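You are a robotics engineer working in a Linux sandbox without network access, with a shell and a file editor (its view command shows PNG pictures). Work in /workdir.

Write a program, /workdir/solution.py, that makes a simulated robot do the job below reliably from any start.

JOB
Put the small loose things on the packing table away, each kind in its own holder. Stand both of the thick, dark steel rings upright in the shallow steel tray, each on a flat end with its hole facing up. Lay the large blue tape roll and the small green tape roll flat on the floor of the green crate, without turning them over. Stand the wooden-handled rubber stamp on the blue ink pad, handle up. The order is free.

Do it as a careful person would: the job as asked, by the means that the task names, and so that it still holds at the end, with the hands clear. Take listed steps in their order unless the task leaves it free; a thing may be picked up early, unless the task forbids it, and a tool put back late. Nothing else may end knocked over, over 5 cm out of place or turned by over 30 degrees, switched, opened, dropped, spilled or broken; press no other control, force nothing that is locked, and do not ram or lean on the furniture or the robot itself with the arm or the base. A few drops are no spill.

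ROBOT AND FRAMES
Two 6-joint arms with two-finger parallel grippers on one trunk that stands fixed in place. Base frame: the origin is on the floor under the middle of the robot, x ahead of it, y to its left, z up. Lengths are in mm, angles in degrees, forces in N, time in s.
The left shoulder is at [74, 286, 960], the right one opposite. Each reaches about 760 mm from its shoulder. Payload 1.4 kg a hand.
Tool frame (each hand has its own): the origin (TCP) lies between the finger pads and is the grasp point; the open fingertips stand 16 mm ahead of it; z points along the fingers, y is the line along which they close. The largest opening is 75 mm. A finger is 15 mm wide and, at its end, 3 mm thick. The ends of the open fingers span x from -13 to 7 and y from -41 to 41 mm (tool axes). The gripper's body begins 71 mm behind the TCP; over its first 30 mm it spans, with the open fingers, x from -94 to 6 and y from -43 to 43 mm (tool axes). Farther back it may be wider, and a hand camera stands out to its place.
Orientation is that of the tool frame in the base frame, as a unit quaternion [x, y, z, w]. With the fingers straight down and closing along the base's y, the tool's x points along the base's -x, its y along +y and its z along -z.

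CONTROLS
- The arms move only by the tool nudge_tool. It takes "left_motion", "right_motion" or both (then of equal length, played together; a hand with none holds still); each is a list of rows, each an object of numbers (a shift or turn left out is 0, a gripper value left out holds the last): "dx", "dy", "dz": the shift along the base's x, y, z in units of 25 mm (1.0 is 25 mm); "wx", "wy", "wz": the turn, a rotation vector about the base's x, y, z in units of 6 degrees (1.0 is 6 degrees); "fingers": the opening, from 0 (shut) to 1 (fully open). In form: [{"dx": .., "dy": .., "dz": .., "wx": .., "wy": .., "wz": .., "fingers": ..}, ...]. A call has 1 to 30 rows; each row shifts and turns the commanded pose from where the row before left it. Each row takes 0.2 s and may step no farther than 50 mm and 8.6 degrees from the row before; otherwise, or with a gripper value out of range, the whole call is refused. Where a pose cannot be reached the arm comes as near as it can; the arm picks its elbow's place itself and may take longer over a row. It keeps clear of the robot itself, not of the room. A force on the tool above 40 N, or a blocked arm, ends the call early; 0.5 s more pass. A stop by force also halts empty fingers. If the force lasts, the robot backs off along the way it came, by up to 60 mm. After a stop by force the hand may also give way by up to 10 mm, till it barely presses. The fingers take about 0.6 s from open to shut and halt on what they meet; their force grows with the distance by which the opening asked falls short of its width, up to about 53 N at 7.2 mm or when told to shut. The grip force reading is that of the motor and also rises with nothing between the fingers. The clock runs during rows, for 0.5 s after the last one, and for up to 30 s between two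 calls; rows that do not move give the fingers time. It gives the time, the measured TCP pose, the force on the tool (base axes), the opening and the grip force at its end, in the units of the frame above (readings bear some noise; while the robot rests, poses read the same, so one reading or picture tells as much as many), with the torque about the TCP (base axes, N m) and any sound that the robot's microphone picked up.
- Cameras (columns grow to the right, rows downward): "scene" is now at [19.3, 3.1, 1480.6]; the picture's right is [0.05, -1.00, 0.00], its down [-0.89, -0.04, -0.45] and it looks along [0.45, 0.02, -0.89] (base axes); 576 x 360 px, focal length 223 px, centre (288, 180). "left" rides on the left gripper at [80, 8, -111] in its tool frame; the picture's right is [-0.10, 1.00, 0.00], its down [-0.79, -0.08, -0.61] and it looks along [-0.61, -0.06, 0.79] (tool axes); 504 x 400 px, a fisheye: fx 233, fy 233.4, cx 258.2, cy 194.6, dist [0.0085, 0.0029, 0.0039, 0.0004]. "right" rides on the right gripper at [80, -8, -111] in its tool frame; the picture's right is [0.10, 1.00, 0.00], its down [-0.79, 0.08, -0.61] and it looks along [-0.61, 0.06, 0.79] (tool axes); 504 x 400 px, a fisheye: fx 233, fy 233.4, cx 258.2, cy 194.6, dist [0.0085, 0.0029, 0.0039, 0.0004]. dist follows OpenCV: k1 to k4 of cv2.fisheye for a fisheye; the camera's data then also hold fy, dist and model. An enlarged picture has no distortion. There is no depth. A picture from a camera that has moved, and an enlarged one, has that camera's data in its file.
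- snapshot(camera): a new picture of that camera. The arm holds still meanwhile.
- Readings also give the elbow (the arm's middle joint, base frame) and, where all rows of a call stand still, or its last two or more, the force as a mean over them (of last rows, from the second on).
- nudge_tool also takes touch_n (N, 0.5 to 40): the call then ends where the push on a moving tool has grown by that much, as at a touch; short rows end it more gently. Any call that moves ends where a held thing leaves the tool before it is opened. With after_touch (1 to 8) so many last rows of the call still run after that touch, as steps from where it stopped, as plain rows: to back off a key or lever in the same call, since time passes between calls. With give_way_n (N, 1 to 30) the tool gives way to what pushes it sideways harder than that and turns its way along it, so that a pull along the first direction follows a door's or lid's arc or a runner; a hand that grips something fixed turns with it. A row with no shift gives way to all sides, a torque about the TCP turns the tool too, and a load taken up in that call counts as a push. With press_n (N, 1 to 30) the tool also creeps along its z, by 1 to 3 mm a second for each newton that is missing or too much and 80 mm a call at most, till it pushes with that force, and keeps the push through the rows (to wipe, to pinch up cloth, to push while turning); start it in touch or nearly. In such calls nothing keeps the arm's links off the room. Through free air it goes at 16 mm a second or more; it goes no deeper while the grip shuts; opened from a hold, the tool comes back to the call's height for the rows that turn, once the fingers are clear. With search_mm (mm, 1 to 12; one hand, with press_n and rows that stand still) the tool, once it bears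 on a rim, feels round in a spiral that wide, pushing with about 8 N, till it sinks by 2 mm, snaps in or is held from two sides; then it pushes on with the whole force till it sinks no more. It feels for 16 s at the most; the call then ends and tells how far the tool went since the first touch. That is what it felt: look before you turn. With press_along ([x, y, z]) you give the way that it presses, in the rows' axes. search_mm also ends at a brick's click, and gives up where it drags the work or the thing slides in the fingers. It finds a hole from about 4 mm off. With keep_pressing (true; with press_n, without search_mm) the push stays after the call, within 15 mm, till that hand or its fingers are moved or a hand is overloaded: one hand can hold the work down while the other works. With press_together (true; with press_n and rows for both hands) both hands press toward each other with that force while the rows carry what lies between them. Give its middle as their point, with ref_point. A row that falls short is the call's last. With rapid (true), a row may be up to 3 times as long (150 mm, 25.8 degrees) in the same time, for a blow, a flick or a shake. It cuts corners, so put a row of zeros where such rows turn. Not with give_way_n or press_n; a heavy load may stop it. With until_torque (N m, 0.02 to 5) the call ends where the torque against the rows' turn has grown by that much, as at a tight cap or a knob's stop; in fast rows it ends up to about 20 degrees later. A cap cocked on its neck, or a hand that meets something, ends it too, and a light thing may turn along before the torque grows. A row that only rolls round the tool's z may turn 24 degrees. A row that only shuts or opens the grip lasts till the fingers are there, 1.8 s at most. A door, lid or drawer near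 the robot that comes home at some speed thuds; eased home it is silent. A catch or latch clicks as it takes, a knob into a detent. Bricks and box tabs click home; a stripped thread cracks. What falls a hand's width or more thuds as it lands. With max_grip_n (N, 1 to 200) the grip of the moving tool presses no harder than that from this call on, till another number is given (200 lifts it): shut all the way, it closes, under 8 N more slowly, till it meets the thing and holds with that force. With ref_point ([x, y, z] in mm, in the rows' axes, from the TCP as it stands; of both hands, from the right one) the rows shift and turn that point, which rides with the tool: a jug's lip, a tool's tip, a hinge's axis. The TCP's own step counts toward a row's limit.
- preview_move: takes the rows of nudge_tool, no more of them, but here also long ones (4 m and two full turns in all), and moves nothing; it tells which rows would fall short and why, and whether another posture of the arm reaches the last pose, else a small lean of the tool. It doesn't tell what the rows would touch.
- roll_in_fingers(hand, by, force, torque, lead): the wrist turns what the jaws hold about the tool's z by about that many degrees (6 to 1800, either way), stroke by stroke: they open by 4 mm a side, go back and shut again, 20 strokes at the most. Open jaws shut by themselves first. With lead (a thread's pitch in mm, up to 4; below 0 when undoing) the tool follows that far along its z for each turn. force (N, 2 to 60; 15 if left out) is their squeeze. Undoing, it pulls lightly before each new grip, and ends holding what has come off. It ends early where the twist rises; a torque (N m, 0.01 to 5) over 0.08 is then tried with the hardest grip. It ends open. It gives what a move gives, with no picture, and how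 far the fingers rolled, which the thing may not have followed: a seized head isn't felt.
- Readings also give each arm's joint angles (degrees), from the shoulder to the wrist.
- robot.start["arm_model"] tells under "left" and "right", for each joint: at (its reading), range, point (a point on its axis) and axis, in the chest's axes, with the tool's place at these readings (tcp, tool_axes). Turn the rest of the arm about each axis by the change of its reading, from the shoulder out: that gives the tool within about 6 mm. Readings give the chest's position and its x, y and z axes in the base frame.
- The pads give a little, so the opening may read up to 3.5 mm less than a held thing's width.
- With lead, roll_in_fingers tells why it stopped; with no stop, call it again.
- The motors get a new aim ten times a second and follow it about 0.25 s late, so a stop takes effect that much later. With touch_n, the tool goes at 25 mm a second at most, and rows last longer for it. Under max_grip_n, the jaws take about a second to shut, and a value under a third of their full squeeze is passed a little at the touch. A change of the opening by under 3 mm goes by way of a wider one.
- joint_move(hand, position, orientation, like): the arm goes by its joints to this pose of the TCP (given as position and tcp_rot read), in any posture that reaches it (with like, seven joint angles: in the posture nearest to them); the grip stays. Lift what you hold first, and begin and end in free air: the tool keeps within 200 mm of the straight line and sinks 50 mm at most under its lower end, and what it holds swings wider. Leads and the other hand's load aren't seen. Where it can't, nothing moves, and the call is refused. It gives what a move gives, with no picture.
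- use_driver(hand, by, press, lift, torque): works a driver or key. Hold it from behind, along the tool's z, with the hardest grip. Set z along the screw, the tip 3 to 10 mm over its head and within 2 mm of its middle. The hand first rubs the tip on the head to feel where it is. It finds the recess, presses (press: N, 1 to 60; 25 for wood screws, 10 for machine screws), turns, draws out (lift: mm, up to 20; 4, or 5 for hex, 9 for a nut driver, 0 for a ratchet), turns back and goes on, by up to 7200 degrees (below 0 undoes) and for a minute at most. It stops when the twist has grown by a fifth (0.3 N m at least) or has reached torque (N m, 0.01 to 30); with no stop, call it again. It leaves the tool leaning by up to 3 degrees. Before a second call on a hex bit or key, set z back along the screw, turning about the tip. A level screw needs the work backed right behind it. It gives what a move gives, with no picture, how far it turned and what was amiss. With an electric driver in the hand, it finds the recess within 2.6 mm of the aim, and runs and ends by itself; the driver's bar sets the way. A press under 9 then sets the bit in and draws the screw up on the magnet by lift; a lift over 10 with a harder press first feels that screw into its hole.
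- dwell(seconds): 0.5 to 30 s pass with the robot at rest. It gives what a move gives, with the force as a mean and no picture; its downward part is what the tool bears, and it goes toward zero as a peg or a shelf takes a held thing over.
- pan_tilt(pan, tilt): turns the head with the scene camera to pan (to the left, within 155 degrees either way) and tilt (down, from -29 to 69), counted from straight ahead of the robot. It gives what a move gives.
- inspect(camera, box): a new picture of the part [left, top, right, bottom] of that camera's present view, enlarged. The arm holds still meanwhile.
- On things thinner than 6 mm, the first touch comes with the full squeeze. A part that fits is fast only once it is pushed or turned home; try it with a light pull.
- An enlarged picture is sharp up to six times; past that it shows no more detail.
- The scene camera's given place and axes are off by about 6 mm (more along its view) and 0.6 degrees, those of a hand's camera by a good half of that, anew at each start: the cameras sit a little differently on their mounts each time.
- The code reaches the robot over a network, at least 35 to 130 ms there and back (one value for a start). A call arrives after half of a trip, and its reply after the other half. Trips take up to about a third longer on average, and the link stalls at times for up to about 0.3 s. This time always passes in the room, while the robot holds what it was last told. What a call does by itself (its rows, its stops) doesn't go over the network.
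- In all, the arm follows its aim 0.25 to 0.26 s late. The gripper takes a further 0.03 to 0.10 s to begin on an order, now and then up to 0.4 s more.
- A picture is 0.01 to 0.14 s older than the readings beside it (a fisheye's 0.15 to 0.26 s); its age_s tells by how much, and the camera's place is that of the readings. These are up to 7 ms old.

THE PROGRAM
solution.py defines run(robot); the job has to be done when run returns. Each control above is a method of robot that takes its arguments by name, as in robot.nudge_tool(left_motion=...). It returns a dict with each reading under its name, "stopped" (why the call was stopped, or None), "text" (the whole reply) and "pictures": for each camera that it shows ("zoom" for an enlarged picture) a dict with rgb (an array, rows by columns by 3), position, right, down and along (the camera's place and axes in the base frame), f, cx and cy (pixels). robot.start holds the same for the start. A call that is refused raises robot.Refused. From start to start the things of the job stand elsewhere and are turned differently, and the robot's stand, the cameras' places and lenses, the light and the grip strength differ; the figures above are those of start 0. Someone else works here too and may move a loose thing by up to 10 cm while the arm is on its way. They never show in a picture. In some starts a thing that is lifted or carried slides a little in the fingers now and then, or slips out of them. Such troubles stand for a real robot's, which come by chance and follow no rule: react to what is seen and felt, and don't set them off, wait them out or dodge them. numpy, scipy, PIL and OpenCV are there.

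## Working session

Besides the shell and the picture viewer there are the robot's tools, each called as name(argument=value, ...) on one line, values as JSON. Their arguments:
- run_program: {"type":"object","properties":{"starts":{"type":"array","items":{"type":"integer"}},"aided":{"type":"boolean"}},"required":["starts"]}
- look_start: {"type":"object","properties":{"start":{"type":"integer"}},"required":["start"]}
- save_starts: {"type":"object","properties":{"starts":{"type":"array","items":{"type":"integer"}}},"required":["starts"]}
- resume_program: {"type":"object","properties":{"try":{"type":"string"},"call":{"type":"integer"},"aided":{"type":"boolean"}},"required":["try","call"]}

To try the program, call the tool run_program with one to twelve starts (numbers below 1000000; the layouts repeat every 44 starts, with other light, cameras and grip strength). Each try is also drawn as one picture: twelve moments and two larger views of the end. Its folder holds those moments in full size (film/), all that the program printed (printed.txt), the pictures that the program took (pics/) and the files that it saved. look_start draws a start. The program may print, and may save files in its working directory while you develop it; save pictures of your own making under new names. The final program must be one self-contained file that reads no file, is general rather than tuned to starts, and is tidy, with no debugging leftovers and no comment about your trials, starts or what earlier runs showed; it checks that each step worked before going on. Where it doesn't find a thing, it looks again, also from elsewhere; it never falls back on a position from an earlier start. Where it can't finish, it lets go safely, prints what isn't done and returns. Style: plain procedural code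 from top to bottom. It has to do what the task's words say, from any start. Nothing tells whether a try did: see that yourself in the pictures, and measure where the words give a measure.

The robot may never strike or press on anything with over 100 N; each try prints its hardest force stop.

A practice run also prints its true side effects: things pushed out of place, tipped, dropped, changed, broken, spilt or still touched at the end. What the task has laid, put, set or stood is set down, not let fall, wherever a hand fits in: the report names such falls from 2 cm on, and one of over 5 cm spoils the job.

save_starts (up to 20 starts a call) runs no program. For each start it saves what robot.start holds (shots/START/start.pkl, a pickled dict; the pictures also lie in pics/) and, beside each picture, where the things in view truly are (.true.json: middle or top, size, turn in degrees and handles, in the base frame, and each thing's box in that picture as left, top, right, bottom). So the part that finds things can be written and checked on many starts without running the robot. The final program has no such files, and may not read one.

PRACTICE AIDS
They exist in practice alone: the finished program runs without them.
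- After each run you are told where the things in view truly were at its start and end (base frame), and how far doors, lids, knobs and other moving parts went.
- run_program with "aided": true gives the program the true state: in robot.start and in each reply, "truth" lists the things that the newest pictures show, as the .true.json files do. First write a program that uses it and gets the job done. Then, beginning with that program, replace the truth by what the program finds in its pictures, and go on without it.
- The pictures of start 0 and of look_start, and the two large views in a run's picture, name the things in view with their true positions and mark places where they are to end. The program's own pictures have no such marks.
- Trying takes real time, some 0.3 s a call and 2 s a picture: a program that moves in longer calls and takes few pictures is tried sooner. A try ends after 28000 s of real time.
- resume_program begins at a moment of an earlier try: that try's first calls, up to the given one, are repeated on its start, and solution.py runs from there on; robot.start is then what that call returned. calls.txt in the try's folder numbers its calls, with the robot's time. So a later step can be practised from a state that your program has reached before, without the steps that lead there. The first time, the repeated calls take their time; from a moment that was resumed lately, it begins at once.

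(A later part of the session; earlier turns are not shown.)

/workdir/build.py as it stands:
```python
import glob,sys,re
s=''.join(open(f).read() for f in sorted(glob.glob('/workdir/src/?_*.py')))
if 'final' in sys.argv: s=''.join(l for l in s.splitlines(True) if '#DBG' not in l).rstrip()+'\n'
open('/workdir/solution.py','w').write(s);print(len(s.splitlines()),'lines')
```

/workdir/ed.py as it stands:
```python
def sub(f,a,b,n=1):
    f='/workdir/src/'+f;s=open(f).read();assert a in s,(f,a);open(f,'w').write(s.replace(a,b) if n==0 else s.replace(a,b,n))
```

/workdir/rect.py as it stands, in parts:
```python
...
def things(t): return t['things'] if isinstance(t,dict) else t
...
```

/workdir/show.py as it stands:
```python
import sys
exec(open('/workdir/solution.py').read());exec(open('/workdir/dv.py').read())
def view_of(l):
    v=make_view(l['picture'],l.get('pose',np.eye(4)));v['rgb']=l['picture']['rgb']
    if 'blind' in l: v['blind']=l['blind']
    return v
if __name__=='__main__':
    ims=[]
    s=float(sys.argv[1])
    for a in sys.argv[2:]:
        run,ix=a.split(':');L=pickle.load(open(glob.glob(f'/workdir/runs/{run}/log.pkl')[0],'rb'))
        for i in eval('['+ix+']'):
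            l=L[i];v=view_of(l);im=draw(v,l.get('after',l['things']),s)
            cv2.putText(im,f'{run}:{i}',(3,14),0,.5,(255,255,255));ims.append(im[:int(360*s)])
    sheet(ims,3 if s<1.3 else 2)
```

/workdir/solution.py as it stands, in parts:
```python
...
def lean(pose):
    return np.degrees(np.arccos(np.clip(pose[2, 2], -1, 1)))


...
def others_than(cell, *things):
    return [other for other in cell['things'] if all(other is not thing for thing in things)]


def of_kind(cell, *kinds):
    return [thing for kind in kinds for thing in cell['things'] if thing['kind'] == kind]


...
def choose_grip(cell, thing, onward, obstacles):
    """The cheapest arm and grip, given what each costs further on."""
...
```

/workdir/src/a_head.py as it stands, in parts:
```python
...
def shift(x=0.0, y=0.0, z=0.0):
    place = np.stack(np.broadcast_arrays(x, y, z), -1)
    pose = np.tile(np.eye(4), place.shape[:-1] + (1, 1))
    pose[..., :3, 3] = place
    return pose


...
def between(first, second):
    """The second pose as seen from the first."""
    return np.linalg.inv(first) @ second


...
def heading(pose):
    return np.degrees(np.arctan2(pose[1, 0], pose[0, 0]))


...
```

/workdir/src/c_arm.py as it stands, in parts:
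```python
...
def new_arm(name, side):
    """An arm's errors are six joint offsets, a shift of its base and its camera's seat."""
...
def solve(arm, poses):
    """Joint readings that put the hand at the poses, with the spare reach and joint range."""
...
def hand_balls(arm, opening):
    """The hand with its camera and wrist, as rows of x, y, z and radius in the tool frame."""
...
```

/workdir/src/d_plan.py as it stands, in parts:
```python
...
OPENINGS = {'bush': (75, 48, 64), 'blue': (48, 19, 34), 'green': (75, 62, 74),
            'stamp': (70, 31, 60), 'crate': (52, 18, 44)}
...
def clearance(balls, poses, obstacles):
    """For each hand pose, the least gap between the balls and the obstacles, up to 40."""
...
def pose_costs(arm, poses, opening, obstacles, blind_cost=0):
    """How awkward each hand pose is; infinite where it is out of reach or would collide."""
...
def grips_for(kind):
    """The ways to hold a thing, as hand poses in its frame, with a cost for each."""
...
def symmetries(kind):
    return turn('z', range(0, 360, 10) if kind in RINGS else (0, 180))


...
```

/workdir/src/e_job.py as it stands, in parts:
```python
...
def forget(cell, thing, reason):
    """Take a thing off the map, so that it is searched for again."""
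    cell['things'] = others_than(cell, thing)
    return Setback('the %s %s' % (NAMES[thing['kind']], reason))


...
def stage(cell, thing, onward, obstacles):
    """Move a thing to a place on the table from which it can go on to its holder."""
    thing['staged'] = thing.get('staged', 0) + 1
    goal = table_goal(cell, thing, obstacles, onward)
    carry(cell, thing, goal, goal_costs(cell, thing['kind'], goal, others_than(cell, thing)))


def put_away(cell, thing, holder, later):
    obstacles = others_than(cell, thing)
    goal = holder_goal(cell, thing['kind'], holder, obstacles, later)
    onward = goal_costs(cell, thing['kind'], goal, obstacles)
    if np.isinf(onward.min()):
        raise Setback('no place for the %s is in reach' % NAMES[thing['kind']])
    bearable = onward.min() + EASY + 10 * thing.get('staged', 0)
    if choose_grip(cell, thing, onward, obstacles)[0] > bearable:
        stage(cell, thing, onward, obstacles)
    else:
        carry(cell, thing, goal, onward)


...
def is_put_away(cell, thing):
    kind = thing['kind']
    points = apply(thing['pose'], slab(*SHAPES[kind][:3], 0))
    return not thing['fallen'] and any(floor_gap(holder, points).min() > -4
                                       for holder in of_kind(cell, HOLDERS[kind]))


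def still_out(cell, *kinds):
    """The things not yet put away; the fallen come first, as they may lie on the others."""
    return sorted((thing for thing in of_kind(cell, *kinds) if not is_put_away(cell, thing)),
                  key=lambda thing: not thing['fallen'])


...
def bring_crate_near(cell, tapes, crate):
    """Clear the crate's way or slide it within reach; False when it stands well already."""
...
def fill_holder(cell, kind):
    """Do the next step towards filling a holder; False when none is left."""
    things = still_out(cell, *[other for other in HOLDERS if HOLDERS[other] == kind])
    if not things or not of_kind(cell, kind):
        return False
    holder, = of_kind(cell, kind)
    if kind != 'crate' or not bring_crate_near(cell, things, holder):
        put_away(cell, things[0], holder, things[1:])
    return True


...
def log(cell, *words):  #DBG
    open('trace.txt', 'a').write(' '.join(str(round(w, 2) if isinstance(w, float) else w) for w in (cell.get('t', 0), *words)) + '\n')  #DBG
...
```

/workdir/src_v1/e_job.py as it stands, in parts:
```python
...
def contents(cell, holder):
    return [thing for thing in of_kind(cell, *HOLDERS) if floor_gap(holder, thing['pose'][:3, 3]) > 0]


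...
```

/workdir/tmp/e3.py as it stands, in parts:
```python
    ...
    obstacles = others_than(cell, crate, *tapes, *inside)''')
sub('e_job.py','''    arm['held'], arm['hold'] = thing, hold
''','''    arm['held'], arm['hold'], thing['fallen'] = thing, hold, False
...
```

run_program(starts=[1,3,5,7,10,12,14,16,22,23,27,37])

```text
start 1: the program ran to its end; ended at 111 s after 67 calls; force stops 0; side effects: none; picture: runs/023_start1/film.png
truly, at the start (base frame, mm): steel bush middle [404.0, -412.0, 765.0], turned 154.0 degrees; steel tray top [608.0, -397.0, 753.0], turned 4.0 degrees; steel bush middle [382.0, -316.0, 765.0], turned 172.0 degrees; masking tape middle [393.0, -176.0, 762.0], turned 8.0 degrees; insulating tape middle [393.0, -28.0, 759.0], turned -6.0 degrees; rubber stamp middle [466.0, 45.0, 789.0], turned 72.0 degrees; ink pad top [675.0, 210.0, 764.0], turned 73.0 degrees; steel tray middle [608.0, -397.0, 762.0], turned 4.0 degrees; bright green crate middle [670.0, -95.0, 815.0], turned 173.0 degrees
truly, at the end (base frame, mm): steel bush middle [404.0, -412.0, 765.0], turned 154.0 degrees; steel tray top [608.0, -397.0, 753.0], turned 4.0 degrees; steel bush middle [382.0, -316.0, 765.0], turned 172.0 degrees; masking tape middle [393.0, -176.0, 762.0], turned 8.0 degrees; bright green crate top [670.0, -95.0, 759.0], turned 173.0 degrees; insulating tape middle [393.0, -28.0, 759.0], turned -6.0 degrees; rubber stamp middle [466.0, 45.0, 789.0], turned 72.0 degrees; ink pad top [675.0, 210.0, 764.0], turned 73.0 degrees
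Setback: no way to move the blue tape roll
Setback: no way to move the blue tape roll
Setback: no way to move the blue tape roll
Setback: no way to move the blue tape roll
Setback: no way to move the blue tape roll
Setback: no way to move the blue tape roll
Setback: no way to move the blue tape roll
Setback: no way to move the blue tape roll
Setback: no way to move the blue tape roll
Setback: no way to move the blue tape roll
Setback: no way to move the blue tape roll
Setback: no way to move the blue tape roll
Setback: no way to move the blue tape roll
Setback: no way to move the blue tape roll
Setback: no way to move the blue tape roll
Not done: blue tape roll not put away, green tape roll not put away. Last trouble: no way to move the blue tape roll.

start 3: the program ran to its end; ended at 264 s after 131 calls; force stops 0; side effects: none; picture: runs/023_start3/film.png
truly, at the start (base frame, mm): steel bush middle [392.0, -386.0, 765.0], turned -140.0 degrees; steel bush middle [474.0, -391.0, 765.0], turned 105.0 degrees; masking tape middle [400.0, -181.0, 762.0], turned 81.0 degrees; insulating tape middle [427.0, 54.0, 759.0], turned -93.0 degrees; rubber stamp middle [394.0, 147.0, 789.0], turned 132.0 degrees; ink pad top [543.0, 163.0, 764.0], turned -132.0 degrees; ink pad middle [570.0, 139.0, 758.0], turned -132.0 degrees; bright green crate middle [615.0, -148.0, 815.0], turned -98.0 degrees; steel tray middle [633.0, -416.0, 762.0], turned -164.0 degrees
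truly, at the end (base frame, mm): steel bush middle [392.0, -386.0, 765.0], turned -140.0 degrees; steel tray top [633.0, -416.0, 753.0], turned -164.0 degrees; steel bush middle [474.0, -391.0, 765.0], turned 105.0 degrees; masking tape middle [624.0, -217.0, 771.0], turned 128.0 degrees; insulating tape middle [624.0, -79.0, 768.0], turned -61.0 degrees; rubber stamp middle [394.0, 147.0, 789.0], turned 132.0 degrees; ink pad top [543.0, 163.0, 764.0], turned -132.0 degrees
DROP blue on green [380.   31.  798.5]
Setback: test drop
Setback: no way to move the green tape roll
Setback: stopped in row 9 (right hand): the held thing left the tool; the commanded pose is now the measured one
Everything is put away.

start 5: the program ran to its end; ended at 269 s after 132 calls; force stops 0; side effects: none; picture: runs/023_start5/film.png
truly, at the start (base frame, mm): steel bush middle [351.0, -396.0, 765.0], turned -43.0 degrees; steel tray top [563.0, -312.0, 753.0], turned -15.0 degrees; steel bush middle [356.0, -168.0, 765.0], turned 123.0 degrees; masking tape middle [390.0, -8.0, 762.0], turned -67.0 degrees; insulating tape middle [296.0, 144.0, 759.0], turned 138.0 degrees; rubber stamp middle [293.0, 370.0, 789.0], turned -13.0 degrees; ink pad top [564.0, 350.0, 764.0], turned 164.0 degrees; steel tray middle [563.0, -312.0, 762.0], turned -15.0 degrees; ink pad middle [554.0, 315.0, 758.0], turned 164.0 degrees; bright green crate middle [657.0, 21.0, 815.0], turned -123.0 degrees
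truly, at the end (base frame, mm): steel bush middle [351.0, -396.0, 765.0], turned -43.0 degrees; steel tray top [563.0, -312.0, 753.0], turned -15.0 degrees; steel bush middle [356.0, -168.0, 765.0], turned 123.0 degrees; masking tape middle [674.0, 50.0, 771.0], turned -155.0 degrees; insulating tape middle [609.0, -53.0, 768.0], turned 44.0 degrees; rubber stamp middle [293.0, 370.0, 789.0], turned -13.0 degrees; ink pad top [564.0, 350.0, 764.0], turned 164.0 degrees
DROP blue on tray [ 518.9 -243.1  790.9]
Setback: test drop
Everything is put away.

start 7: the program ran to its end; ended at 168 s after 82 calls; force stops 0; side effects: none; picture: runs/023_start7/film.png
truly, at the start (base frame, mm): steel bush middle [357.0, -347.0, 765.0], turned -135.0 degrees; steel tray top [529.0, -362.0, 753.0], turned -96.0 degrees; steel bush middle [329.0, -210.0, 765.0], turned -163.0 degrees; masking tape middle [358.0, -82.0, 762.0], turned 33.0 degrees; insulating tape middle [405.0, 76.0, 759.0], turned -171.0 degrees; rubber stamp middle [356.0, 153.0, 789.0], turned 147.0 degrees; ink pad top [466.0, 264.0, 764.0], turned 3.0 degrees; steel tray middle [529.0, -362.0, 762.0], turned -96.0 degrees; bright green crate middle [592.0, -62.0, 815.0], turned 104.0 degrees; ink pad middle [464.0, 300.0, 758.0], turned 3.0 degrees
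truly, at the end (base frame, mm): steel bush middle [357.0, -347.0, 765.0], turned -135.0 degrees; steel tray top [529.0, -362.0, 753.0], turned -96.0 degrees; steel bush middle [329.0, -210.0, 765.0], turned -163.0 degrees; masking tape middle [358.0, -82.0, 762.0], turned 33.0 degrees; insulating tape middle [405.0, 76.0, 759.0], turned -171.0 degrees; rubber stamp middle [356.0, 153.0, 789.0], turned 147.0 degrees; ink pad top [466.0, 264.0, 764.0], turned 3.0 degrees
Setback: the fingers did not get round the green tape roll
Setback: no way to move the blue tape roll
Setback: no way to move the blue tape roll
Setback: no way to move the blue tape roll
Setback: no way to move the blue tape roll
Setback: no way to move the blue tape roll
Setback: no way to move the blue tape roll
Setback: no way to move the blue tape roll
Setback: no way to move the blue tape roll
Setback: no way to move the blue tape roll
Setback: no way to move the blue tape roll
Setback: no way to move the blue tape roll
Setback: no way to move the blue tape roll
Setback: no way to move the blue tape roll
Setback: no way to move the blue tape roll
Not done: blue tape roll not put away, green tape roll not put away. Last trouble: no way to move the blue tape roll.

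start 10: the program ran to its end; ended at 148 s after 67 calls; force stops 0; side effects: none; picture: runs/023_start10/film.png
truly, at the start (base frame, mm): steel bush middle [346.0, -386.0, 765.0], turned 46.0 degrees; steel tray top [549.0, -359.0, 753.0], turned 46.0 degrees; steel bush middle [386.0, -225.0, 765.0], turned 55.0 degrees; masking tape middle [350.0, -81.0, 762.0], turned -63.0 degrees; bright green crate top [654.0, -46.0, 759.0], turned -25.0 degrees; insulating tape middle [335.0, 53.0, 759.0], turned -9.0 degrees; rubber stamp middle [351.0, 203.0, 789.0], turned -151.0 degrees; ink pad top [518.0, 249.0, 764.0], turned 100.0 degrees; ink pad middle [482.0, 243.0, 758.0], turned 100.0 degrees; bright green crate middle [654.0, -46.0, 815.0], turned -25.0 degrees; steel tray middle [549.0, -359.0, 762.0], turned 46.0 degrees
truly, at the end (base frame, mm): steel bush middle [346.0, -386.0, 765.0], turned 46.0 degrees; steel tray top [549.0, -359.0, 753.0], turned 46.0 degrees; steel bush middle [386.0, -225.0, 765.0], turned 55.0 degrees; masking tape middle [350.0, -81.0, 762.0], turned -63.0 degrees; bright green crate top [654.0, -46.0, 759.0], turned -25.0 degrees; insulating tape middle [335.0, 53.0, 759.0], turned -9.0 degrees; rubber stamp middle [351.0, 203.0, 789.0], turned -151.0 degrees; ink pad top [518.0, 249.0, 764.0], turned 100.0 degrees
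Setback: no way to move the blue tape roll
Setback: no way to move the blue tape roll
Setback: no way to move the blue tape roll
Setback: no way to move the blue tape roll
Setback: no way to move the blue tape roll
Setback: no way to move the blue tape roll
Setback: no way to move the blue tape roll
Setback: no way to move the blue tape roll
Setback: no way to move the blue tape roll
Setback: no way to move the blue tape roll
Setback: no way to move the blue tape roll
Setback: no way to move the blue tape roll
Setback: no way to move the blue tape roll
Setback: no way to move the blue tape roll
Setback: no way to move the blue tape roll
Not done: blue tape roll not put away, green tape roll not put away. Last trouble: no way to move the blue tape roll.

start 12: the program ran to its end; ended at 244 s after 133 calls; force stops 0; side effects: none; picture: runs/023_start12/film.png
truly, at the start (base frame, mm): steel bush middle [352.0, -138.0, 765.0], turned -19.0 degrees; steel tray top [539.0, -251.0, 753.0], turned -77.0 degrees; steel bush middle [449.0, -41.0, 765.0], turned -71.0 degrees; masking tape middle [344.0, 33.0, 762.0], turned 179.0 degrees; insulating tape middle [342.0, 180.0, 759.0], turned -87.0 degrees; rubber stamp middle [492.0, 305.0, 789.0], turned -58.0 degrees; ink pad top [634.0, 299.0, 764.0], turned -2.0 degrees; steel tray middle [539.0, -251.0, 762.0], turned -77.0 degrees; bright green crate middle [602.0, 53.0, 815.0], turned -88.0 degrees
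truly, at the end (base frame, mm): steel bush middle [352.0, -138.0, 765.0], turned -19.0 degrees; steel tray top [539.0, -251.0, 753.0], turned -77.0 degrees; steel bush middle [449.0, -41.0, 765.0], turned -71.0 degrees; masking tape middle [586.0, -7.0, 771.0], turned 16.0 degrees; bright green crate top [604.0, 57.0, 759.0], turned -88.0 degrees; insulating tape middle [558.0, 101.0, 768.0], turned -65.0 degrees; rubber stamp middle [492.0, 305.0, 789.0], turned -58.0 degrees; ink pad top [634.0, 299.0, 764.0], turned -2.0 degrees
Setback: stopped in row 8 (left hand): the held thing left the tool; the commanded pose is now the measured one
DROP blue on green [342.9 242.7 794.9]
Setback: test drop
Everything is put away.

start 14: the program ran to its end; ended at 278 s after 138 calls; force stops 0; side effects: tape was dropped, not set down; masking tape was let fall 12 cm into its place; picture: runs/023_start14/film.png
truly, at the start (base frame, mm): steel bush middle [463.0, -341.0, 765.0], turned -127.0 degrees; steel tray top [707.0, -376.0, 753.0], turned 107.0 degrees; steel bush middle [457.0, -224.0, 765.0], turned 125.0 degrees; masking tape middle [488.0, -76.0, 762.0], turned -161.0 degrees; bright green crate top [777.0, -107.0, 759.0], turned -178.0 degrees; insulating tape middle [558.0, 131.0, 759.0], turned -76.0 degrees; rubber stamp middle [549.0, 312.0, 789.0], turned 170.0 degrees; ink pad top [764.0, 200.0, 764.0], turned -40.0 degrees
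truly, at the end (base frame, mm): steel bush middle [463.0, -341.0, 765.0], turned -127.0 degrees; steel tray top [707.0, -376.0, 753.0], turned 107.0 degrees; steel bush middle [457.0, -224.0, 765.0], turned 125.0 degrees; masking tape middle [719.0, -126.0, 771.0], turned 158.0 degrees; bright green crate top [774.0, -104.0, 759.0], turned -177.0 degrees; insulating tape middle [842.0, -99.0, 768.0], turned -123.0 degrees; rubber stamp middle [549.0, 312.0, 789.0], turned 170.0 degrees; ink pad top [764.0, 200.0, 764.0], turned -40.0 degrees
DROP blue on rim [524.2  14.7 903. ]
Setback: test drop
Everything is put away.

start 16: the program ran to its end; ended at 250 s after 121 calls; force stops 0; side effects: none; picture: runs/023_start16/film.png
truly, at the start (base frame, mm): steel bush middle [477.0, -257.0, 765.0], turned 91.0 degrees; steel tray top [693.0, -338.0, 753.0], turned -111.0 degrees; steel bush middle [348.0, -159.0, 765.0], turned -46.0 degrees; masking tape middle [392.0, 46.0, 762.0], turned -31.0 degrees; bright green crate top [679.0, -41.0, 759.0], turned -180.0 degrees; insulating tape middle [538.0, 162.0, 759.0], turned -131.0 degrees; rubber stamp middle [468.0, 275.0, 789.0], turned -30.0 degrees; ink pad top [700.0, 297.0, 764.0], turned -162.0 degrees; bright green crate middle [679.0, -41.0, 815.0], turned -180.0 degrees
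truly, at the end (base frame, mm): steel bush middle [477.0, -257.0, 765.0], turned 91.0 degrees; steel tray top [693.0, -338.0, 753.0], turned -111.0 degrees; steel bush middle [348.0, -159.0, 765.0], turned -46.0 degrees; masking tape middle [720.0, -60.0, 771.0], turned -87.0 degrees; bright green crate top [670.0, -41.0, 759.0], turned 180.0 degrees; rubber stamp middle [468.0, 275.0, 789.0], turned -30.0 degrees; ink pad top [700.0, 297.0, 764.0], turned -162.0 degrees
Everything is put away.

start 22: the program ran to its end; ended at 215 s after 110 calls; force stops 0; side effects: none; picture: runs/023_start22/film.png
truly, at the start (base frame, mm): steel bush middle [298.0, -387.0, 765.0], turned -58.0 degrees; steel tray top [487.0, -431.0, 753.0], turned -13.0 degrees; steel bush middle [309.0, -307.0, 765.0], turned 175.0 degrees; masking tape middle [284.0, -182.0, 762.0], turned 97.0 degrees; insulating tape middle [289.0, 10.0, 759.0], turned 118.0 degrees; rubber stamp middle [292.0, 192.0, 789.0], turned 97.0 degrees; ink pad top [575.0, 125.0, 764.0], turned 45.0 degrees; steel tray middle [487.0, -431.0, 762.0], turned -13.0 degrees; bright green crate middle [588.0, -154.0, 815.0], turned 105.0 degrees; ink pad middle [549.0, 151.0, 758.0], turned 45.0 degrees
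truly, at the end (base frame, mm): steel bush middle [298.0, -387.0, 765.0], turned -58.0 degrees; steel tray top [487.0, -431.0, 753.0], turned -13.0 degrees; steel bush middle [309.0, -307.0, 765.0], turned 175.0 degrees; masking tape middle [625.0, -213.0, 771.0], turned 166.0 degrees; bright green crate top [587.0, -155.0, 759.0], turned 105.0 degrees; insulating tape middle [573.0, -90.0, 768.0], turned 170.0 degrees; rubber stamp middle [292.0, 192.0, 789.0], turned 97.0 degrees; ink pad top [575.0, 125.0, 764.0], turned 45.0 degrees; steel tray middle [487.0, -431.0, 762.0], turned -13.0 degrees
DROP green on blue [ 575.9 -204.3  822.3]
Setback: test drop
Everything is put away.

start 23: the program ran to its end; ended at 156 s after 77 calls; force stops 0; side effects: none; picture: runs/023_start23/film.png
truly, at the start (base frame, mm): steel bush middle [365.0, -263.0, 765.0], turned 57.0 degrees; steel tray top [635.0, -246.0, 753.0], turned 37.0 degrees; steel bush middle [347.0, -94.0, 765.0], turned 127.0 degrees; masking tape middle [372.0, 67.0, 762.0], turned 28.0 degrees; insulating tape middle [357.0, 220.0, 759.0], turned -38.0 degrees; rubber stamp middle [408.0, 314.0, 789.0], turned -39.0 degrees; ink pad top [597.0, 350.0, 764.0], turned 107.0 degrees; bright green crate middle [570.0, 82.0, 815.0], turned -90.0 degrees; ink pad middle [562.0, 339.0, 758.0], turned 107.0 degrees
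truly, at the end (base frame, mm): steel bush middle [365.0, -263.0, 765.0], turned 57.0 degrees; steel tray top [635.0, -246.0, 753.0], turned 37.0 degrees; steel bush middle [347.0, -94.0, 765.0], turned 127.0 degrees; masking tape middle [591.0, 17.0, 771.0], turned -91.0 degrees; bright green crate top [570.0, 82.0, 759.0], turned -90.0 degrees; insulating tape middle [530.0, 127.0, 768.0], turned 32.0 degrees; rubber stamp middle [408.0, 314.0, 789.0], turned -39.0 degrees; ink pad top [597.0, 350.0, 764.0], turned 107.0 degrees
DROP blue on corner [508.8 202.4 918.5]
Setback: test drop
Everything is put away.

start 27: the program ran to its end; ended at 240 s after 143 calls; force stops 0; side effects: insulating tape doesn't lie flat; picture: runs/023_start27/film.png
truly, at the start (base frame, mm): steel bush middle [295.0, -380.0, 765.0], turned 179.0 degrees; steel tray top [452.0, -373.0, 753.0], turned 95.0 degrees; steel bush middle [329.0, -297.0, 765.0], turned -122.0 degrees; masking tape middle [314.0, -150.0, 762.0], turned -99.0 degrees; insulating tape middle [352.0, -6.0, 759.0], turned -10.0 degrees; rubber stamp middle [303.0, 191.0, 789.0], turned -114.0 degrees; ink pad top [465.0, 299.0, 764.0], turned -172.0 degrees; steel tray middle [452.0, -373.0, 762.0], turned 95.0 degrees; ink pad middle [470.0, 263.0, 758.0], turned -172.0 degrees; bright green crate middle [655.0, -66.0, 815.0], turned -111.0 degrees
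truly, at the end (base frame, mm): steel bush middle [295.0, -380.0, 765.0], turned 179.0 degrees; steel tray top [452.0, -373.0, 753.0], turned 95.0 degrees; steel bush middle [329.0, -297.0, 765.0], turned -122.0 degrees; masking tape middle [662.0, -31.0, 771.0], turned -149.0 degrees; bright green crate top [648.0, -63.0, 759.0], turned -111.0 degrees; insulating tape middle [660.0, -105.0, 783.0], turned 64.0 degrees; rubber stamp middle [303.0, 191.0, 789.0], turned -114.0 degrees; ink pad top [465.0, 299.0, 764.0], turned -172.0 degrees; steel tray middle [452.0, -373.0, 762.0], turned 95.0 degrees
DROP green on blue [558.  -84.6 802.5]
Setback: test drop
Setback: no way to move the green tape roll
Setback: no way to move the green tape roll
Setback: no way to move the green tape roll
Setback: no way to move the green tape roll
Setback: no way to move the green tape roll
Setback: no way to move the green tape roll
Setback: no way to move the green tape roll
Setback: no way to move the green tape roll
Setback: no way to move the green tape roll
Setback: no way to move the green tape roll
Setback: no way to move the green tape roll
Setback: no way to move the green tape roll
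Setback: no way to move the green tape roll
Setback: no way to move the green tape roll
Not done: green tape roll not put away. Last trouble: no way to move the green tape roll.

start 37: the program ran to its end; ended at 186 s after 95 calls; force stops 0; side effects: tape was dropped, not set down; masking tape was let fall 9 cm into its place; picture: runs/023_start37/film.png
truly, at the start (base frame, mm): steel bush middle [334.0, -339.0, 765.0], turned -13.0 degrees; steel tray top [576.0, -376.0, 753.0], turned 40.0 degrees; steel bush middle [337.0, -253.0, 765.0], turned -25.0 degrees; masking tape middle [340.0, -81.0, 762.0], turned 9.0 degrees; insulating tape middle [338.0, 46.0, 759.0], turned -123.0 degrees; rubber stamp middle [373.0, 286.0, 789.0], turned 80.0 degrees; ink pad top [481.0, 158.0, 764.0], turned -105.0 degrees; bright green crate middle [570.0, -86.0, 815.0], turned -90.0 degrees; steel tray middle [576.0, -376.0, 762.0], turned 40.0 degrees; ink pad middle [516.0, 149.0, 758.0], turned -105.0 degrees
truly, at the end (base frame, mm): steel bush middle [334.0, -339.0, 765.0], turned -13.0 degrees; steel tray top [576.0, -376.0, 753.0], turned 40.0 degrees; steel bush middle [337.0, -253.0, 765.0], turned -25.0 degrees; masking tape middle [579.0, -82.0, 771.0], turned 142.0 degrees; insulating tape middle [563.0, -177.0, 768.0], turned -94.0 degrees; rubber stamp middle [373.0, 286.0, 789.0], turned 80.0 degrees; ink pad top [481.0, 158.0, 764.0], turned -105.0 degrees
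Setback: the blue tape roll has been moved
DROP blue on rim [499.8 -84.9 912.2]
Setback: test drop
Everything is put away.
```

```bash
cd /workdir && for s in 3 5 12 14 22 23 27 37; do echo "== $s"; grep -v " look " runs/023_start$s/trace.txt | grep -A9 DROP | grep -E "DROP|survey|CARRY|SETBACK|GRASP|error|width|down" | sed 's/pa\[.*st\[[^]]*\]//; s/np.float64//g; s/(array.*//' | cut -c1-230; done
```

```text
== 3
60.9 DROP blue on green [380.   31.  798.5]
64.8 SETBACK test drop
77.6 survey 4 cr[ 617.6 -153.9]1.0/1.0 1.0/0.8 bu[ 472.2 -394.9]1.0/1.0 bu[ 390.3 -389.4]1.0/1.0 bl('F', (764.0), (15.0))[391.3  34.5]1.0/1.0
77.6 CARRY green None inf
77.6 SETBACK no way to move the green tape roll
85.3 survey 5 cr[ 617.6 -153.9]1.0/1.0 1.0/0.8 bu[ 472.2 -394.9]1.0/1.0 bu[ 390.3 -389.4]1.0/1.0 bl('F', (764.0), (15.0))[391.3  34.5]1.0/1.0
== 5
66.7 DROP blue on tray [ 518.9 -243.1  790.9]
70.5 SETBACK test drop
81.5 survey 4 cr[663.2  23.2]1.0/1.0 1.0/0.8 bu[ 354.5 -390.8]1.0/0.9 bu[ 360.2 -164.4]1.0/0.9 bl('F', (770.0), (20.0))[ 516.  -221.6]1.0/1.0
81.5 CARRY blue None 19.86
81.5 GRASP blue right [ 542.8 -178.2  776.6] 
103.8 down [-1.6  1.3 -1.7 -0.2 -0.2  0.1] [ 1.1 -0.1  0.5]
103.8 error [2.1 0.8 2.2]
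106.7 width 18.8
== 12
113.3 DROP blue on green [342.9 242.7 794.9]
117.0 SETBACK test drop
127.4 survey 12 cr[597.9  74.1]1.0/1.0 1.0/0.9 bu[451.7 -39.6]1.0/1.0 bu[ 357.4 -139. ]1.0/0.9 bl('F', (762.0), (12.0))[345.5 236. ]1.0/1.0
127.4 CARRY blue crate 22.22
127.4 GRASP blue left [298.7 248.8 777.8] 
142.1 down [ 0.8 -0.2  0.1 -0.   0.2 -0.1] [-0.2 -1.3  1.2]
142.1 error [-0.9 -0.4 -0.7]
143.8 width 18.4
== 14
141.5 DROP blue on rim [524.2  14.7 903. ]
145.3 SETBACK test drop
155.3 survey 14 cr[581.8 -69.7]1.0/1.0 1.0/0.7 bu[ 473.6 -338. ]1.0/1.0 bu[ 466.  -220.6]1.0/0.9 bl[525.1 -92.3]0.5/1.0
155.3 CARRY green None 5.02
155.3 GRASP green left [562.8 135.2 770.5] 
170.0 down [ 2.6  0.2  0.5 -0.1  0.5 -0.2] [-3.1  1.6  0.9]
170.0 error [-2.6  1.8 -1.6]
173.2 width 60.4
== 22
106.8 DROP green on blue [ 575.9 -204.3  822.3]
110.7 SETBACK test drop
122.0 survey 10 cr[ 587.5 -167.5]1.0/1.0 1.0/0.9 bu[ 304.9 -321.6]1.0/0.9 bu[ 293.5 -402.5]1.0/0.9
124.8 survey 11 cr[ 587.5 -167.5]1.0/1.0 0.6/0.9 bu[ 304.9 -321.6]0.9/0.9 bu[ 293.5 -402.5]0.8/1.0 gr('F', (769.0), (24.0))[ 560.7 -184.2]0.3/1.0
124.8 CARRY green None 42.07
124.8 GRASP green right [ 552.2 -183.1  789. ] 
142.6 down [-2.4  0.7 -3.8 -0.3 -0.8  0.1] [-0.4  1.   1.5]
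142.6 error [1.8 0.8 4.1]
== 23
56.3 DROP blue on corner [508.8 202.4 918.5]
59.9 SETBACK test drop
68.4 survey 4 cr[578.4  80.8]1.0/0.9 1.0/0.9 bu[ 370.  -266.6]1.0/0.9 bu[351.  -97.3]1.0/0.9 bl('F', (882.0), (0.0))[502.8 202. ]1.0/0.9
68.4 CARRY blue crate 19.94
68.4 GRASP blue left [534.7 167.  901.1] 
85.0 down [-1.1 -1.7 -2.   0.3 -0.1 -0.3] [-0.7 -0.1  1. ]
85.0 error [ 1.2 -1.2  2.3]
86.5 width 18.7
== 27
143.9 DROP green on blue [558.  -84.6 802.5]
147.5 SETBACK test drop
160.1 survey 14 cr[538.8 -49.8]1.0/1.0 1.0/0.9 bu[ 293.4 -369.1]1.0/0.9 bu[ 327.9 -286.9]1.0/0.9 gr('F', (771.0), (31.0))[554.2 -88.3]1.0/1.0
160.1 CARRY green None inf
160.1 SETBACK no way to move the green tape roll
163.7 survey 15 cr[538.8 -49.8]1.0/1.0 1.0/0.9 bu[ 293.4 -369.1]1.0/0.9 bu[ 327.9 -286.9]1.0/0.9 gr('F', (771.0), (31.0))[554.2 -88.3]1.0/1.0
== 37
80.3 DROP blue on rim [499.8 -84.9 912.2]
84.6 SETBACK test drop
94.7 survey 7 cr[569.5 -82.8]1.0/1.0 1.0/0.9 bu[ 331.6 -335.5]1.0/0.9 bu[ 333.5 -249.2]1.0/0.9 bl[582.4 -76.7]0.7/1.0
94.7 GRASP crate right [ 475.7 -127.9  872.6] 
110.6 down [ 1.1 -0.6 -2.   0.5 -0.1  0. ] [-0.1  0.4  1.1]
110.6 error [ 0.4 -1.2  2.5]
112.4 width 17.6
```

```bash
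cd /workdir && python3 build.py && python3 show.py 1.3 023_start3:4 023_start5:4 023_start22:11,13 023_start23:4 023_start27:14 && grep -v " look " runs/023_start3/trace.txt | sed -n '14,40p' | cut -c1-150; grep -v " look " runs/023_start22/trace.txt | grep -A22 DROP | cut -c1-150
```

```text
1560 lines
77.6 station in place 11.41
77.6 station [-58.  -15.3] 8.99
77.6 CARRY green None inf
77.6 SETBACK no way to move the green tape roll
85.3 survey 5 cr[ 617.6 -153.9]1.0/1.0 pa[570.7 134.9]1.0/0.9 tr[ 631.6 -420.4]0.9/0.8 gr[428.4  50.3]0.1/0.0 st[395.8 143.5]1.0/0.8 bu[ 472.2 -394.9]
85.3 station in place 11.41
85.3 station [-58.  -15.3] 8.99
85.3 SLIDE [ 617.6 -153.9] 81.39 [ 559.6 -169.3] 1.86 [-44.7  94.  122.6]
85.3 GRASP crate right [ 518.  -184.   872.6] (array([ 15. ,  52.7,  52.3,  72.9,  78.7, -64.8]), np.float64(29.6244555586901), np.float64(15.08319346
102.9 down [-0.1 -2.2 -2.2  0.5 -0.1 -0. ] [1.6 0.4 1.8]
102.9 error [ 2.3 -0.4  2.4]
106.2 width 17.8
108.9 slid 17.8 [-0.5 -2.4  0.3  0.5  0.  -0. ] [5.8 2.  0.5]
113.2 crate [ 1.  -2.7  0.   0.   0.  -0. ]
113.2 station in place 5.2
113.2 station [0. 0.] 5.2
113.2 CARRY blue crate 12.13
113.2 GRASP blue right [347.4  54.9 776.9] (array([53.5, 61.3, 59.1, 58.7, 95.8, -4.9]), np.float64(40.96883628784474), np.float64(29.290950127714225)
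128.0 down [-0.8  0.7  0.1  0.1 -0.2  0.1] [ 0.3 -0.4  1.2]
128.0 error [ 0.5  0.7 -0.6]
129.7 width 19.8
132.1 TEXT 9 ['stopped in row 9 (right hand): the held thing left the tool; the commanded pose is now the measured one'] [53.7 60.4 50.4 70.1 95.6 -4.
132.1 STOP stopped in row 9 (right hand): the held thing left the tool; the commanded pose is now the measured one 0.0 [346.8  54.  821.3]
132.1 SETBACK stopped in row 9 (right hand): the held thing left the tool; the commanded pose is now the measured one
145.5 survey 13 cr[ 562.6 -168.9]1.0/1.0 pa[571.7 135.2]1.0/0.9 tr[ 631.6 -420.4]0.7/0.8 gr[428.4  50.3]1.0/0.4 st[395.5 144.3]1.0/0.8 bu[ 472.2 -394.
145.5 station in place 5.21
145.5 station [0. 0.] 5.21
106.8 DROP green on blue [ 575.9 -204.3  822.3]
110.7 SETBACK test drop
122.0 survey 10 cr[ 587.5 -167.5]1.0/1.0 pa[549.4 138.7]1.0/0.9 tr[ 487.  -446.9]1.0/0.9 bl[ 625.  -229.1]0.8/0.9 st[291.9 182.7]1.0/0.9 bu[ 304.9 -32
124.8 survey 11 cr[ 587.5 -167.5]1.0/1.0 pa[549.4 138.7]1.0/0.9 tr[ 487.  -446.9]1.0/0.8 bl[ 625.  -229.1]0.8/0.9 st[291.9 182.7]0.6/0.9 bu[ 304.9 -32
124.8 station in place 7.59
124.8 station [0. 0.] 7.59
124.8 CARRY green None 42.07
124.8 GRASP green right [ 552.2 -183.1  789. ] (array([15.8, 66.1, 44.3, 59.1, 96. , 18.7]), np.float64(18.742997089607798), np.float64(28.94104949018
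142.6 down [-2.4  0.7 -3.8 -0.3 -0.8  0.1] [-0.4  1.   1.5]
142.6 error [1.8 0.8 4.1]
148.2 width 61.4
150.4 place [360. -30. 750.] 10.31 10.22
156.8 hold 60.1 0.81 0.98 [-4.  -1.   0.2 -5.1  2.9 -0. ] lean 5.8 []
156.8 levelled 5.89 1.62
162.4 hold 60.1 0.82 0.98 [-0.2 -0.2  0.4 -0.8  0.  -0.1] lean 0.9 []
162.4 levelled 6.6 2.4
165.1 pressed [0.1 1.1 0.9] [-0.1 -0.3  2.9] (array([43.5, 66.8, 51.6, 71.8, 86.4, -5.6]), np.float64(28.557722250834047), np.float64(16.2409177182428
169.4 set green [2.7 0.  0. ] 1.0 1.0
169.4 CARRY green crate 7.09
169.4 GRASP green right [357.7 -32.7 769.4] (array([ 43.6,  28.4, 127.2, -13.1,  87.1,  -2.8]), np.float64(234.57827314783964), np.float64(27.79698874
177.9 down [-0.6  0.5 -1.3 -0.2  0.   0.1] [-0.2 -0.7  2.3]
177.9 error [0.3 0.3 1.4]
179.4 width 59.2
```

View /workdir/tmp/g.png

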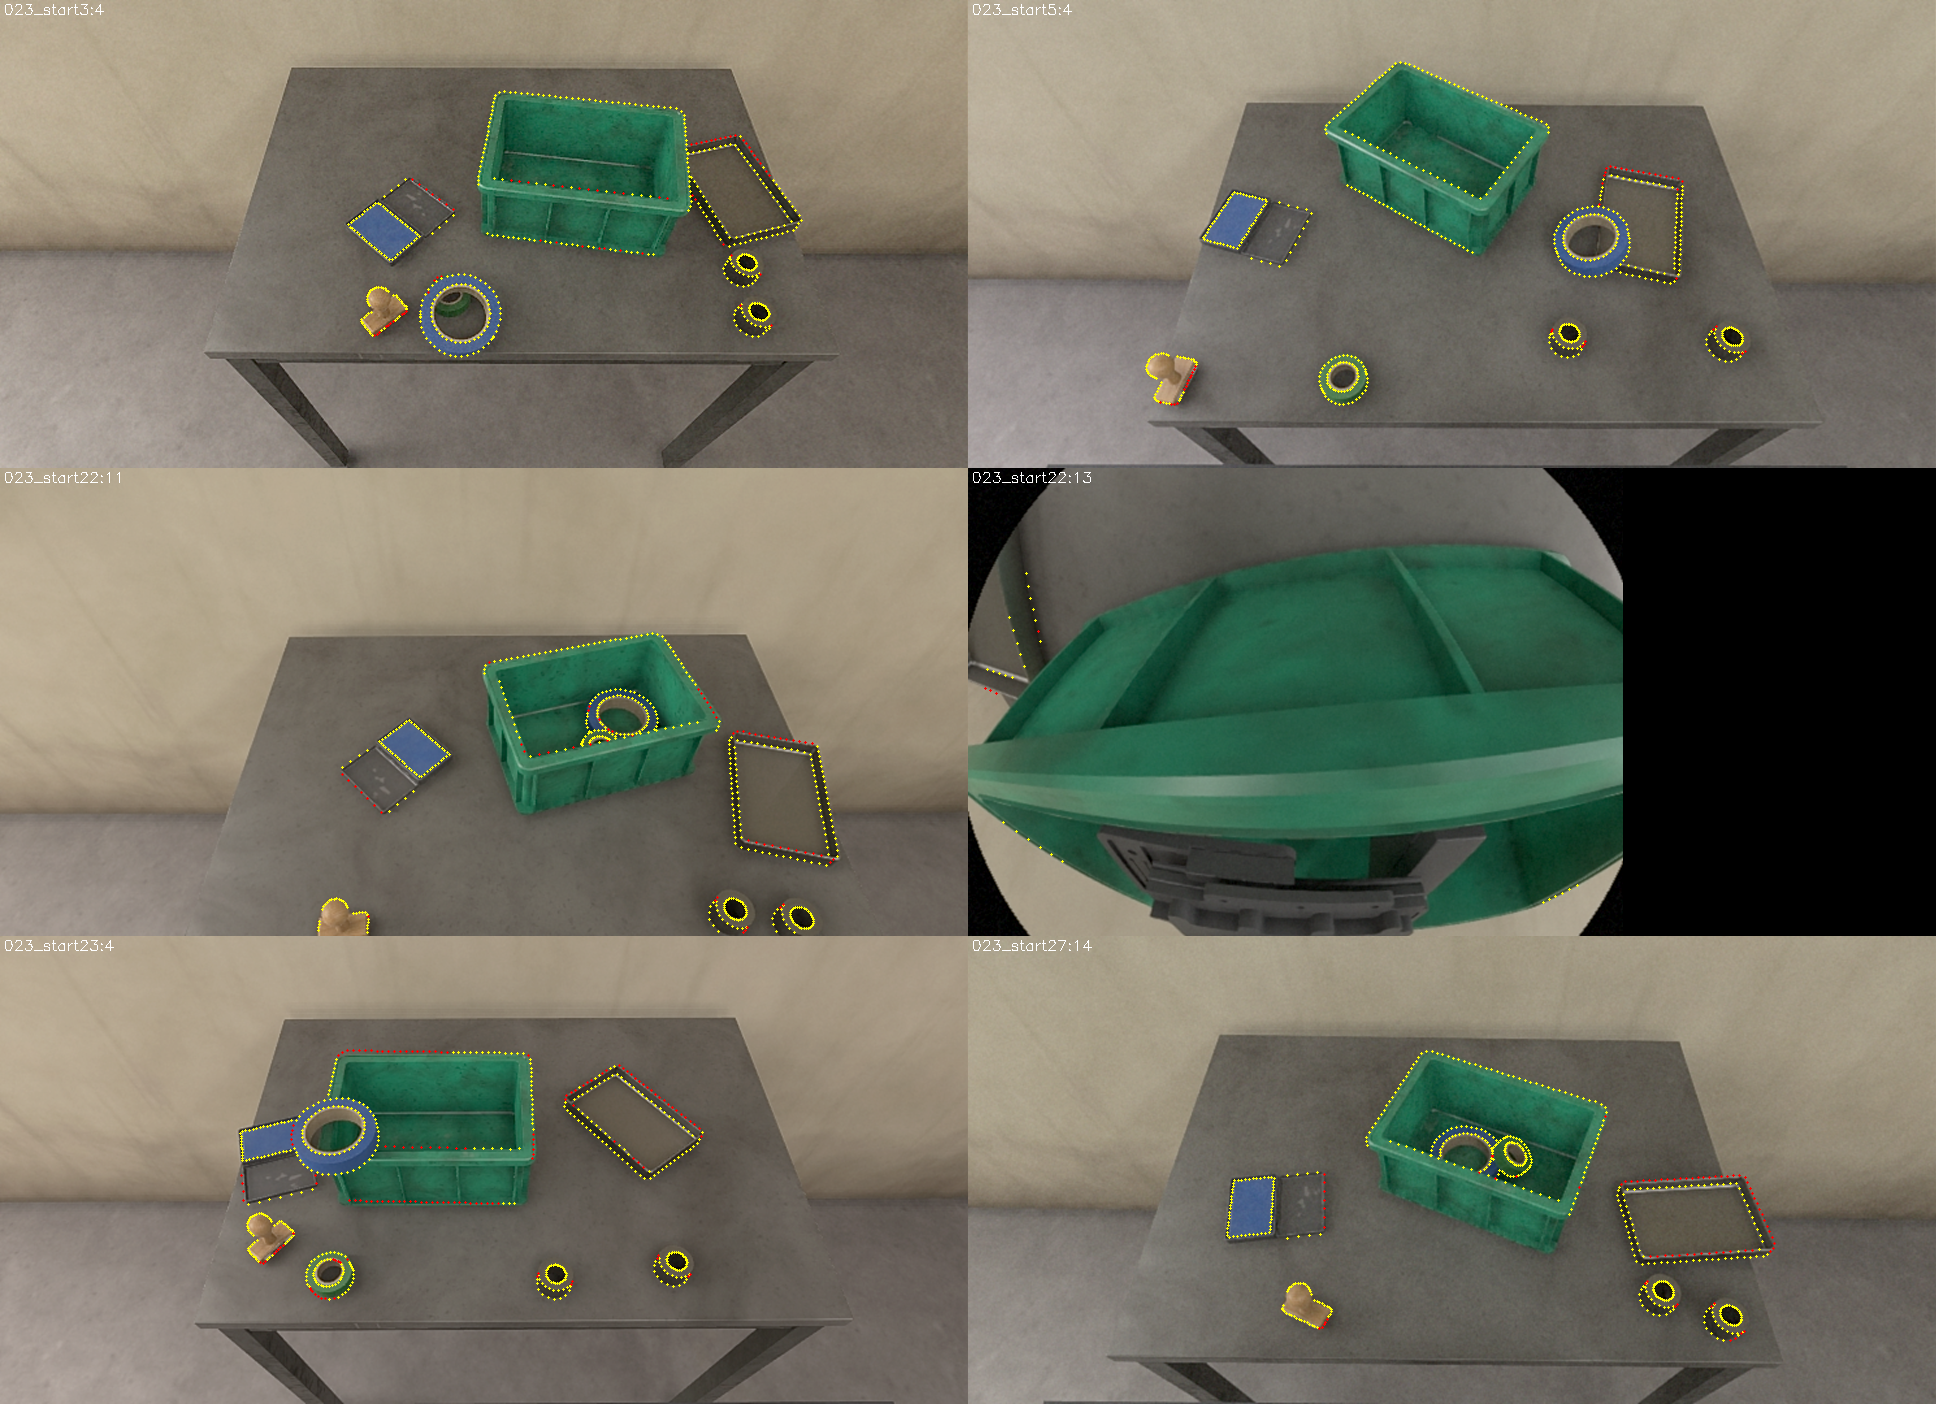

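```bash
cd /workdir && cat > t12.py <<'EOF'
import sys
exec(open('/workdir/show.py').read().split("if __name__")[0])
L=pickle.load(open(glob.glob(f'/workdir/runs/{sys.argv[1]}/log.pkl')[0],'rb'))
i=int(sys.argv[2]);things=L[i]['after']
arms={a['name']:a for a in [new_arm('left',1),new_arm('right',-1)]}
for l in L[:i]:
    if l['arm']: arms[l['arm']['name']]=l['arm']
th=[t for t in things if t['fallen']][0];oth=[t for t in things if t is not th]
print(th['pose']);print([(t['kind'],t['pose'][:3,3],round(heading(t['pose']))) for t in oth if t['kind'] in('crate','blue')])
G=grips_for(th['kind'])[0]
P=(th['pose']@symmetries(th['kind']))[:,None]@G
P=P.reshape(-1,4,4)
for a in arms.values():
    j,r,p=solve(a,P);ok=(r>4)&(p>3)
    B=hand_balls(a,OPENINGS[th['kind']][0])
    g={t['kind']:clearance(B,P[ok],[t]) for t in oth if t['kind'] in('crate','blue')}
    print(a['name'],ok.sum(),{k:(v>5).sum() for k,v in g.items()})
    m=np.minimum(*g.values())
    for k in np.argsort(-m)[:6]: print('  ',{kk:round(v[k],1) for kk,v in g.items()},j[ok][k],round(P[ok][k][2,1],2),round(r[ok][k]))
EOF
OMP_NUM_THREADS=1 python3 t12.py 023_start27 14
```

```text
[[  1.   -0.   -0.1 554.2]
 [ -0.    0.9  -0.5 -88.3]
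 [  0.1   0.5   0.9 771. ]
 [  0.    0.    0.    1. ]]
[('crate', array([538.8, -49.8, 750. ]), 67), ('blue', array([555. , -19.9, 759. ]), -49)]
left 2 {'crate': np.int64(0), 'blue': np.int64(2)}
   {'crate': np.float64(-12.2), 'blue': np.float64(7.2)} [ 45.3  78.3  29.   38.3 111.4 -13.8] 0.43 5
   {'crate': np.float64(-13.6), 'blue': np.float64(8.8)} [ 47.   79.6  28.5  36.7 119.8  -6.5] 0.47 4
right 291 {'crate': np.int64(0), 'blue': np.int64(237)}
   {'crate': np.float64(1.8), 'blue': np.float64(10.5)} [  20.3   43.    93.2   19.1   70.4 -113.1] -0.43 116
   {'crate': np.float64(0.3), 'blue': np.float64(10.6)} [  22.2   41.7   96.3   14.9   75.8 -110.8] -0.43 125
   {'crate': np.float64(-1.7), 'blue': np.float64(8.6)} [  22.7   43.9   90.4   21.1   76.7 -101.1] -0.37 108
   {'crate': np.float64(-4.1), 'blue': np.float64(8.9)} [  20.8   44.7   88.4   23.8   71.2 -103.3] -0.37 103
   {'crate': np.float64(-4.2), 'blue': np.float64(9.1)} [  18.9   46.1   85.9   26.9   65.8 -105.7] -0.37 96
   {'crate': np.float64(-4.4), 'blue': np.float64(7.8)} [ 22.9  46.6  83.7  27.6  77.  -91.8] -0.3 91
```

```bash
cd /workdir && cat >> t12.py <<'EOF'
print('levelled')
c=(th['pose']@shift(z=10))[:3,3]
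P=((shift(*c)@shift(z=-10)@symmetries(th['kind']))[:,None]@G).reshape(-1,4,4)
for a in arms.values():
    cost=pose_costs(a,P,75,oth,20)
    for k in np.argsort(cost)[:5]: print('  ',round(cost[k],1),solve(a,P[k])[0],round(between(th['pose'],P[k])[2,1],2))
EOF
OMP_NUM_THREADS=1 python3 t12.py 023_start27 14 | tail -11;  OMP_NUM_THREADS=1 python3 t12.py 023_start22 11 | tail -11
```

```text
levelled
   inf [34.2 85.7 13.8 93.1 81.6 33.3] -0.51
   inf [34.8 84.9 13.8 89.5 84.3 34.4] -0.51
   inf [35.5 84.3 13.8 86.  87.1 35.4] -0.51
   inf [36.3 83.8 13.8 82.4 90.  36.3] -0.51
   inf [37.1 83.3 13.8 78.9 93.  37. ] -0.51
   inf [19.2 83.9 14.7 90.9 83.4 18.7] -0.51
   inf [19.7 82.9 14.7 87.  85.  19.5] -0.51
   inf [20.1 82.1 14.7 83.1 86.6 20.2] -0.51
   inf [20.7 81.4 14.7 79.1 88.3 20.8] -0.51
   inf [21.2 80.8 14.7 75.1 90.1 21.3] -0.51
levelled
   inf [39.7 86.1 13.8 91.8 80.5 38.7] 0.05
   inf [40.4 85.4 13.8 88.5 83.5 40. ] 0.05
   inf [41.1 84.9 13.8 85.1 86.7 41. ] 0.05
   inf [41.9 84.4 13.8 81.8 90.  41.9] 0.05
   inf [42.7 84.  13.8 78.5 93.4 42.6] 0.05
   34.5 [14.9 63.  50.5 53.9 93.5 17. ] 0.05
   34.6 [14.7 63.  50.5 54.5 95.1 26.7] -0.02
   35.1 [15.4 56.5 63.2 42.9 94.9 17.2] 0.05
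   37.0 [14.  72.3 32.5 67.8 93.  26.3] -0.02
   40.2 [14.5 73.1 30.9 68.3 92.2 16.8] 0.05
```

```bash
cd /workdir && cat > tmp/e4.py <<'EOF'
import sys; sys.path.insert(0,'/workdir')
from ed import sub
sub('e_job.py','''def put_away(cell, thing, holder, later):
''','''def free_fallen(cell, thing, holder):
    """If the hand can't get at a fallen roll, take away the other one, on which it may lean."""
    any_grip = np.zeros((2, len(grips_for(thing['kind'])[0])))
    if np.isinf(choose_grip(cell, thing, any_grip, others_than(cell, thing))[0]):
        for other in contents(cell, holder):
            if other is not thing:
                stage(cell, other, None, others_than(cell, other))
                raise forget(cell, thing, 'has lost its support')


def put_away(cell, thing, holder, later):
''')
sub('e_job.py','''    if kind != 'crate' or not bring_crate_near(cell, things, holder):
''','''    if things[0]['fallen']:
        free_fallen(cell, things[0], holder)
    if kind != 'crate' or not bring_crate_near(cell, things, holder):
''')
sub('e_job.py','''    """The things not yet put away; the fallen come first, as they may lie on the others."""
    return sorted((thing for thing in of_kind(cell, *kinds) if not is_put_away(cell, thing)),
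                  key=lambda thing: not thing['fallen'])
''','''    """The things not yet put away: first any that has fallen, last any that resists."""
    return sorted((thing for thing in of_kind(cell, *kinds) if not is_put_away(cell, thing)),
                  key=lambda thing: (thing.get('staged', 0) // 3, not thing['fallen']))
''')
EOF
python3 tmp/e4.py && python3 build.py && cat inject.py >> solution.py && python3 -c "exec(open('solution.py').read())" && echo ok
```

```text
1572 lines
ok
```

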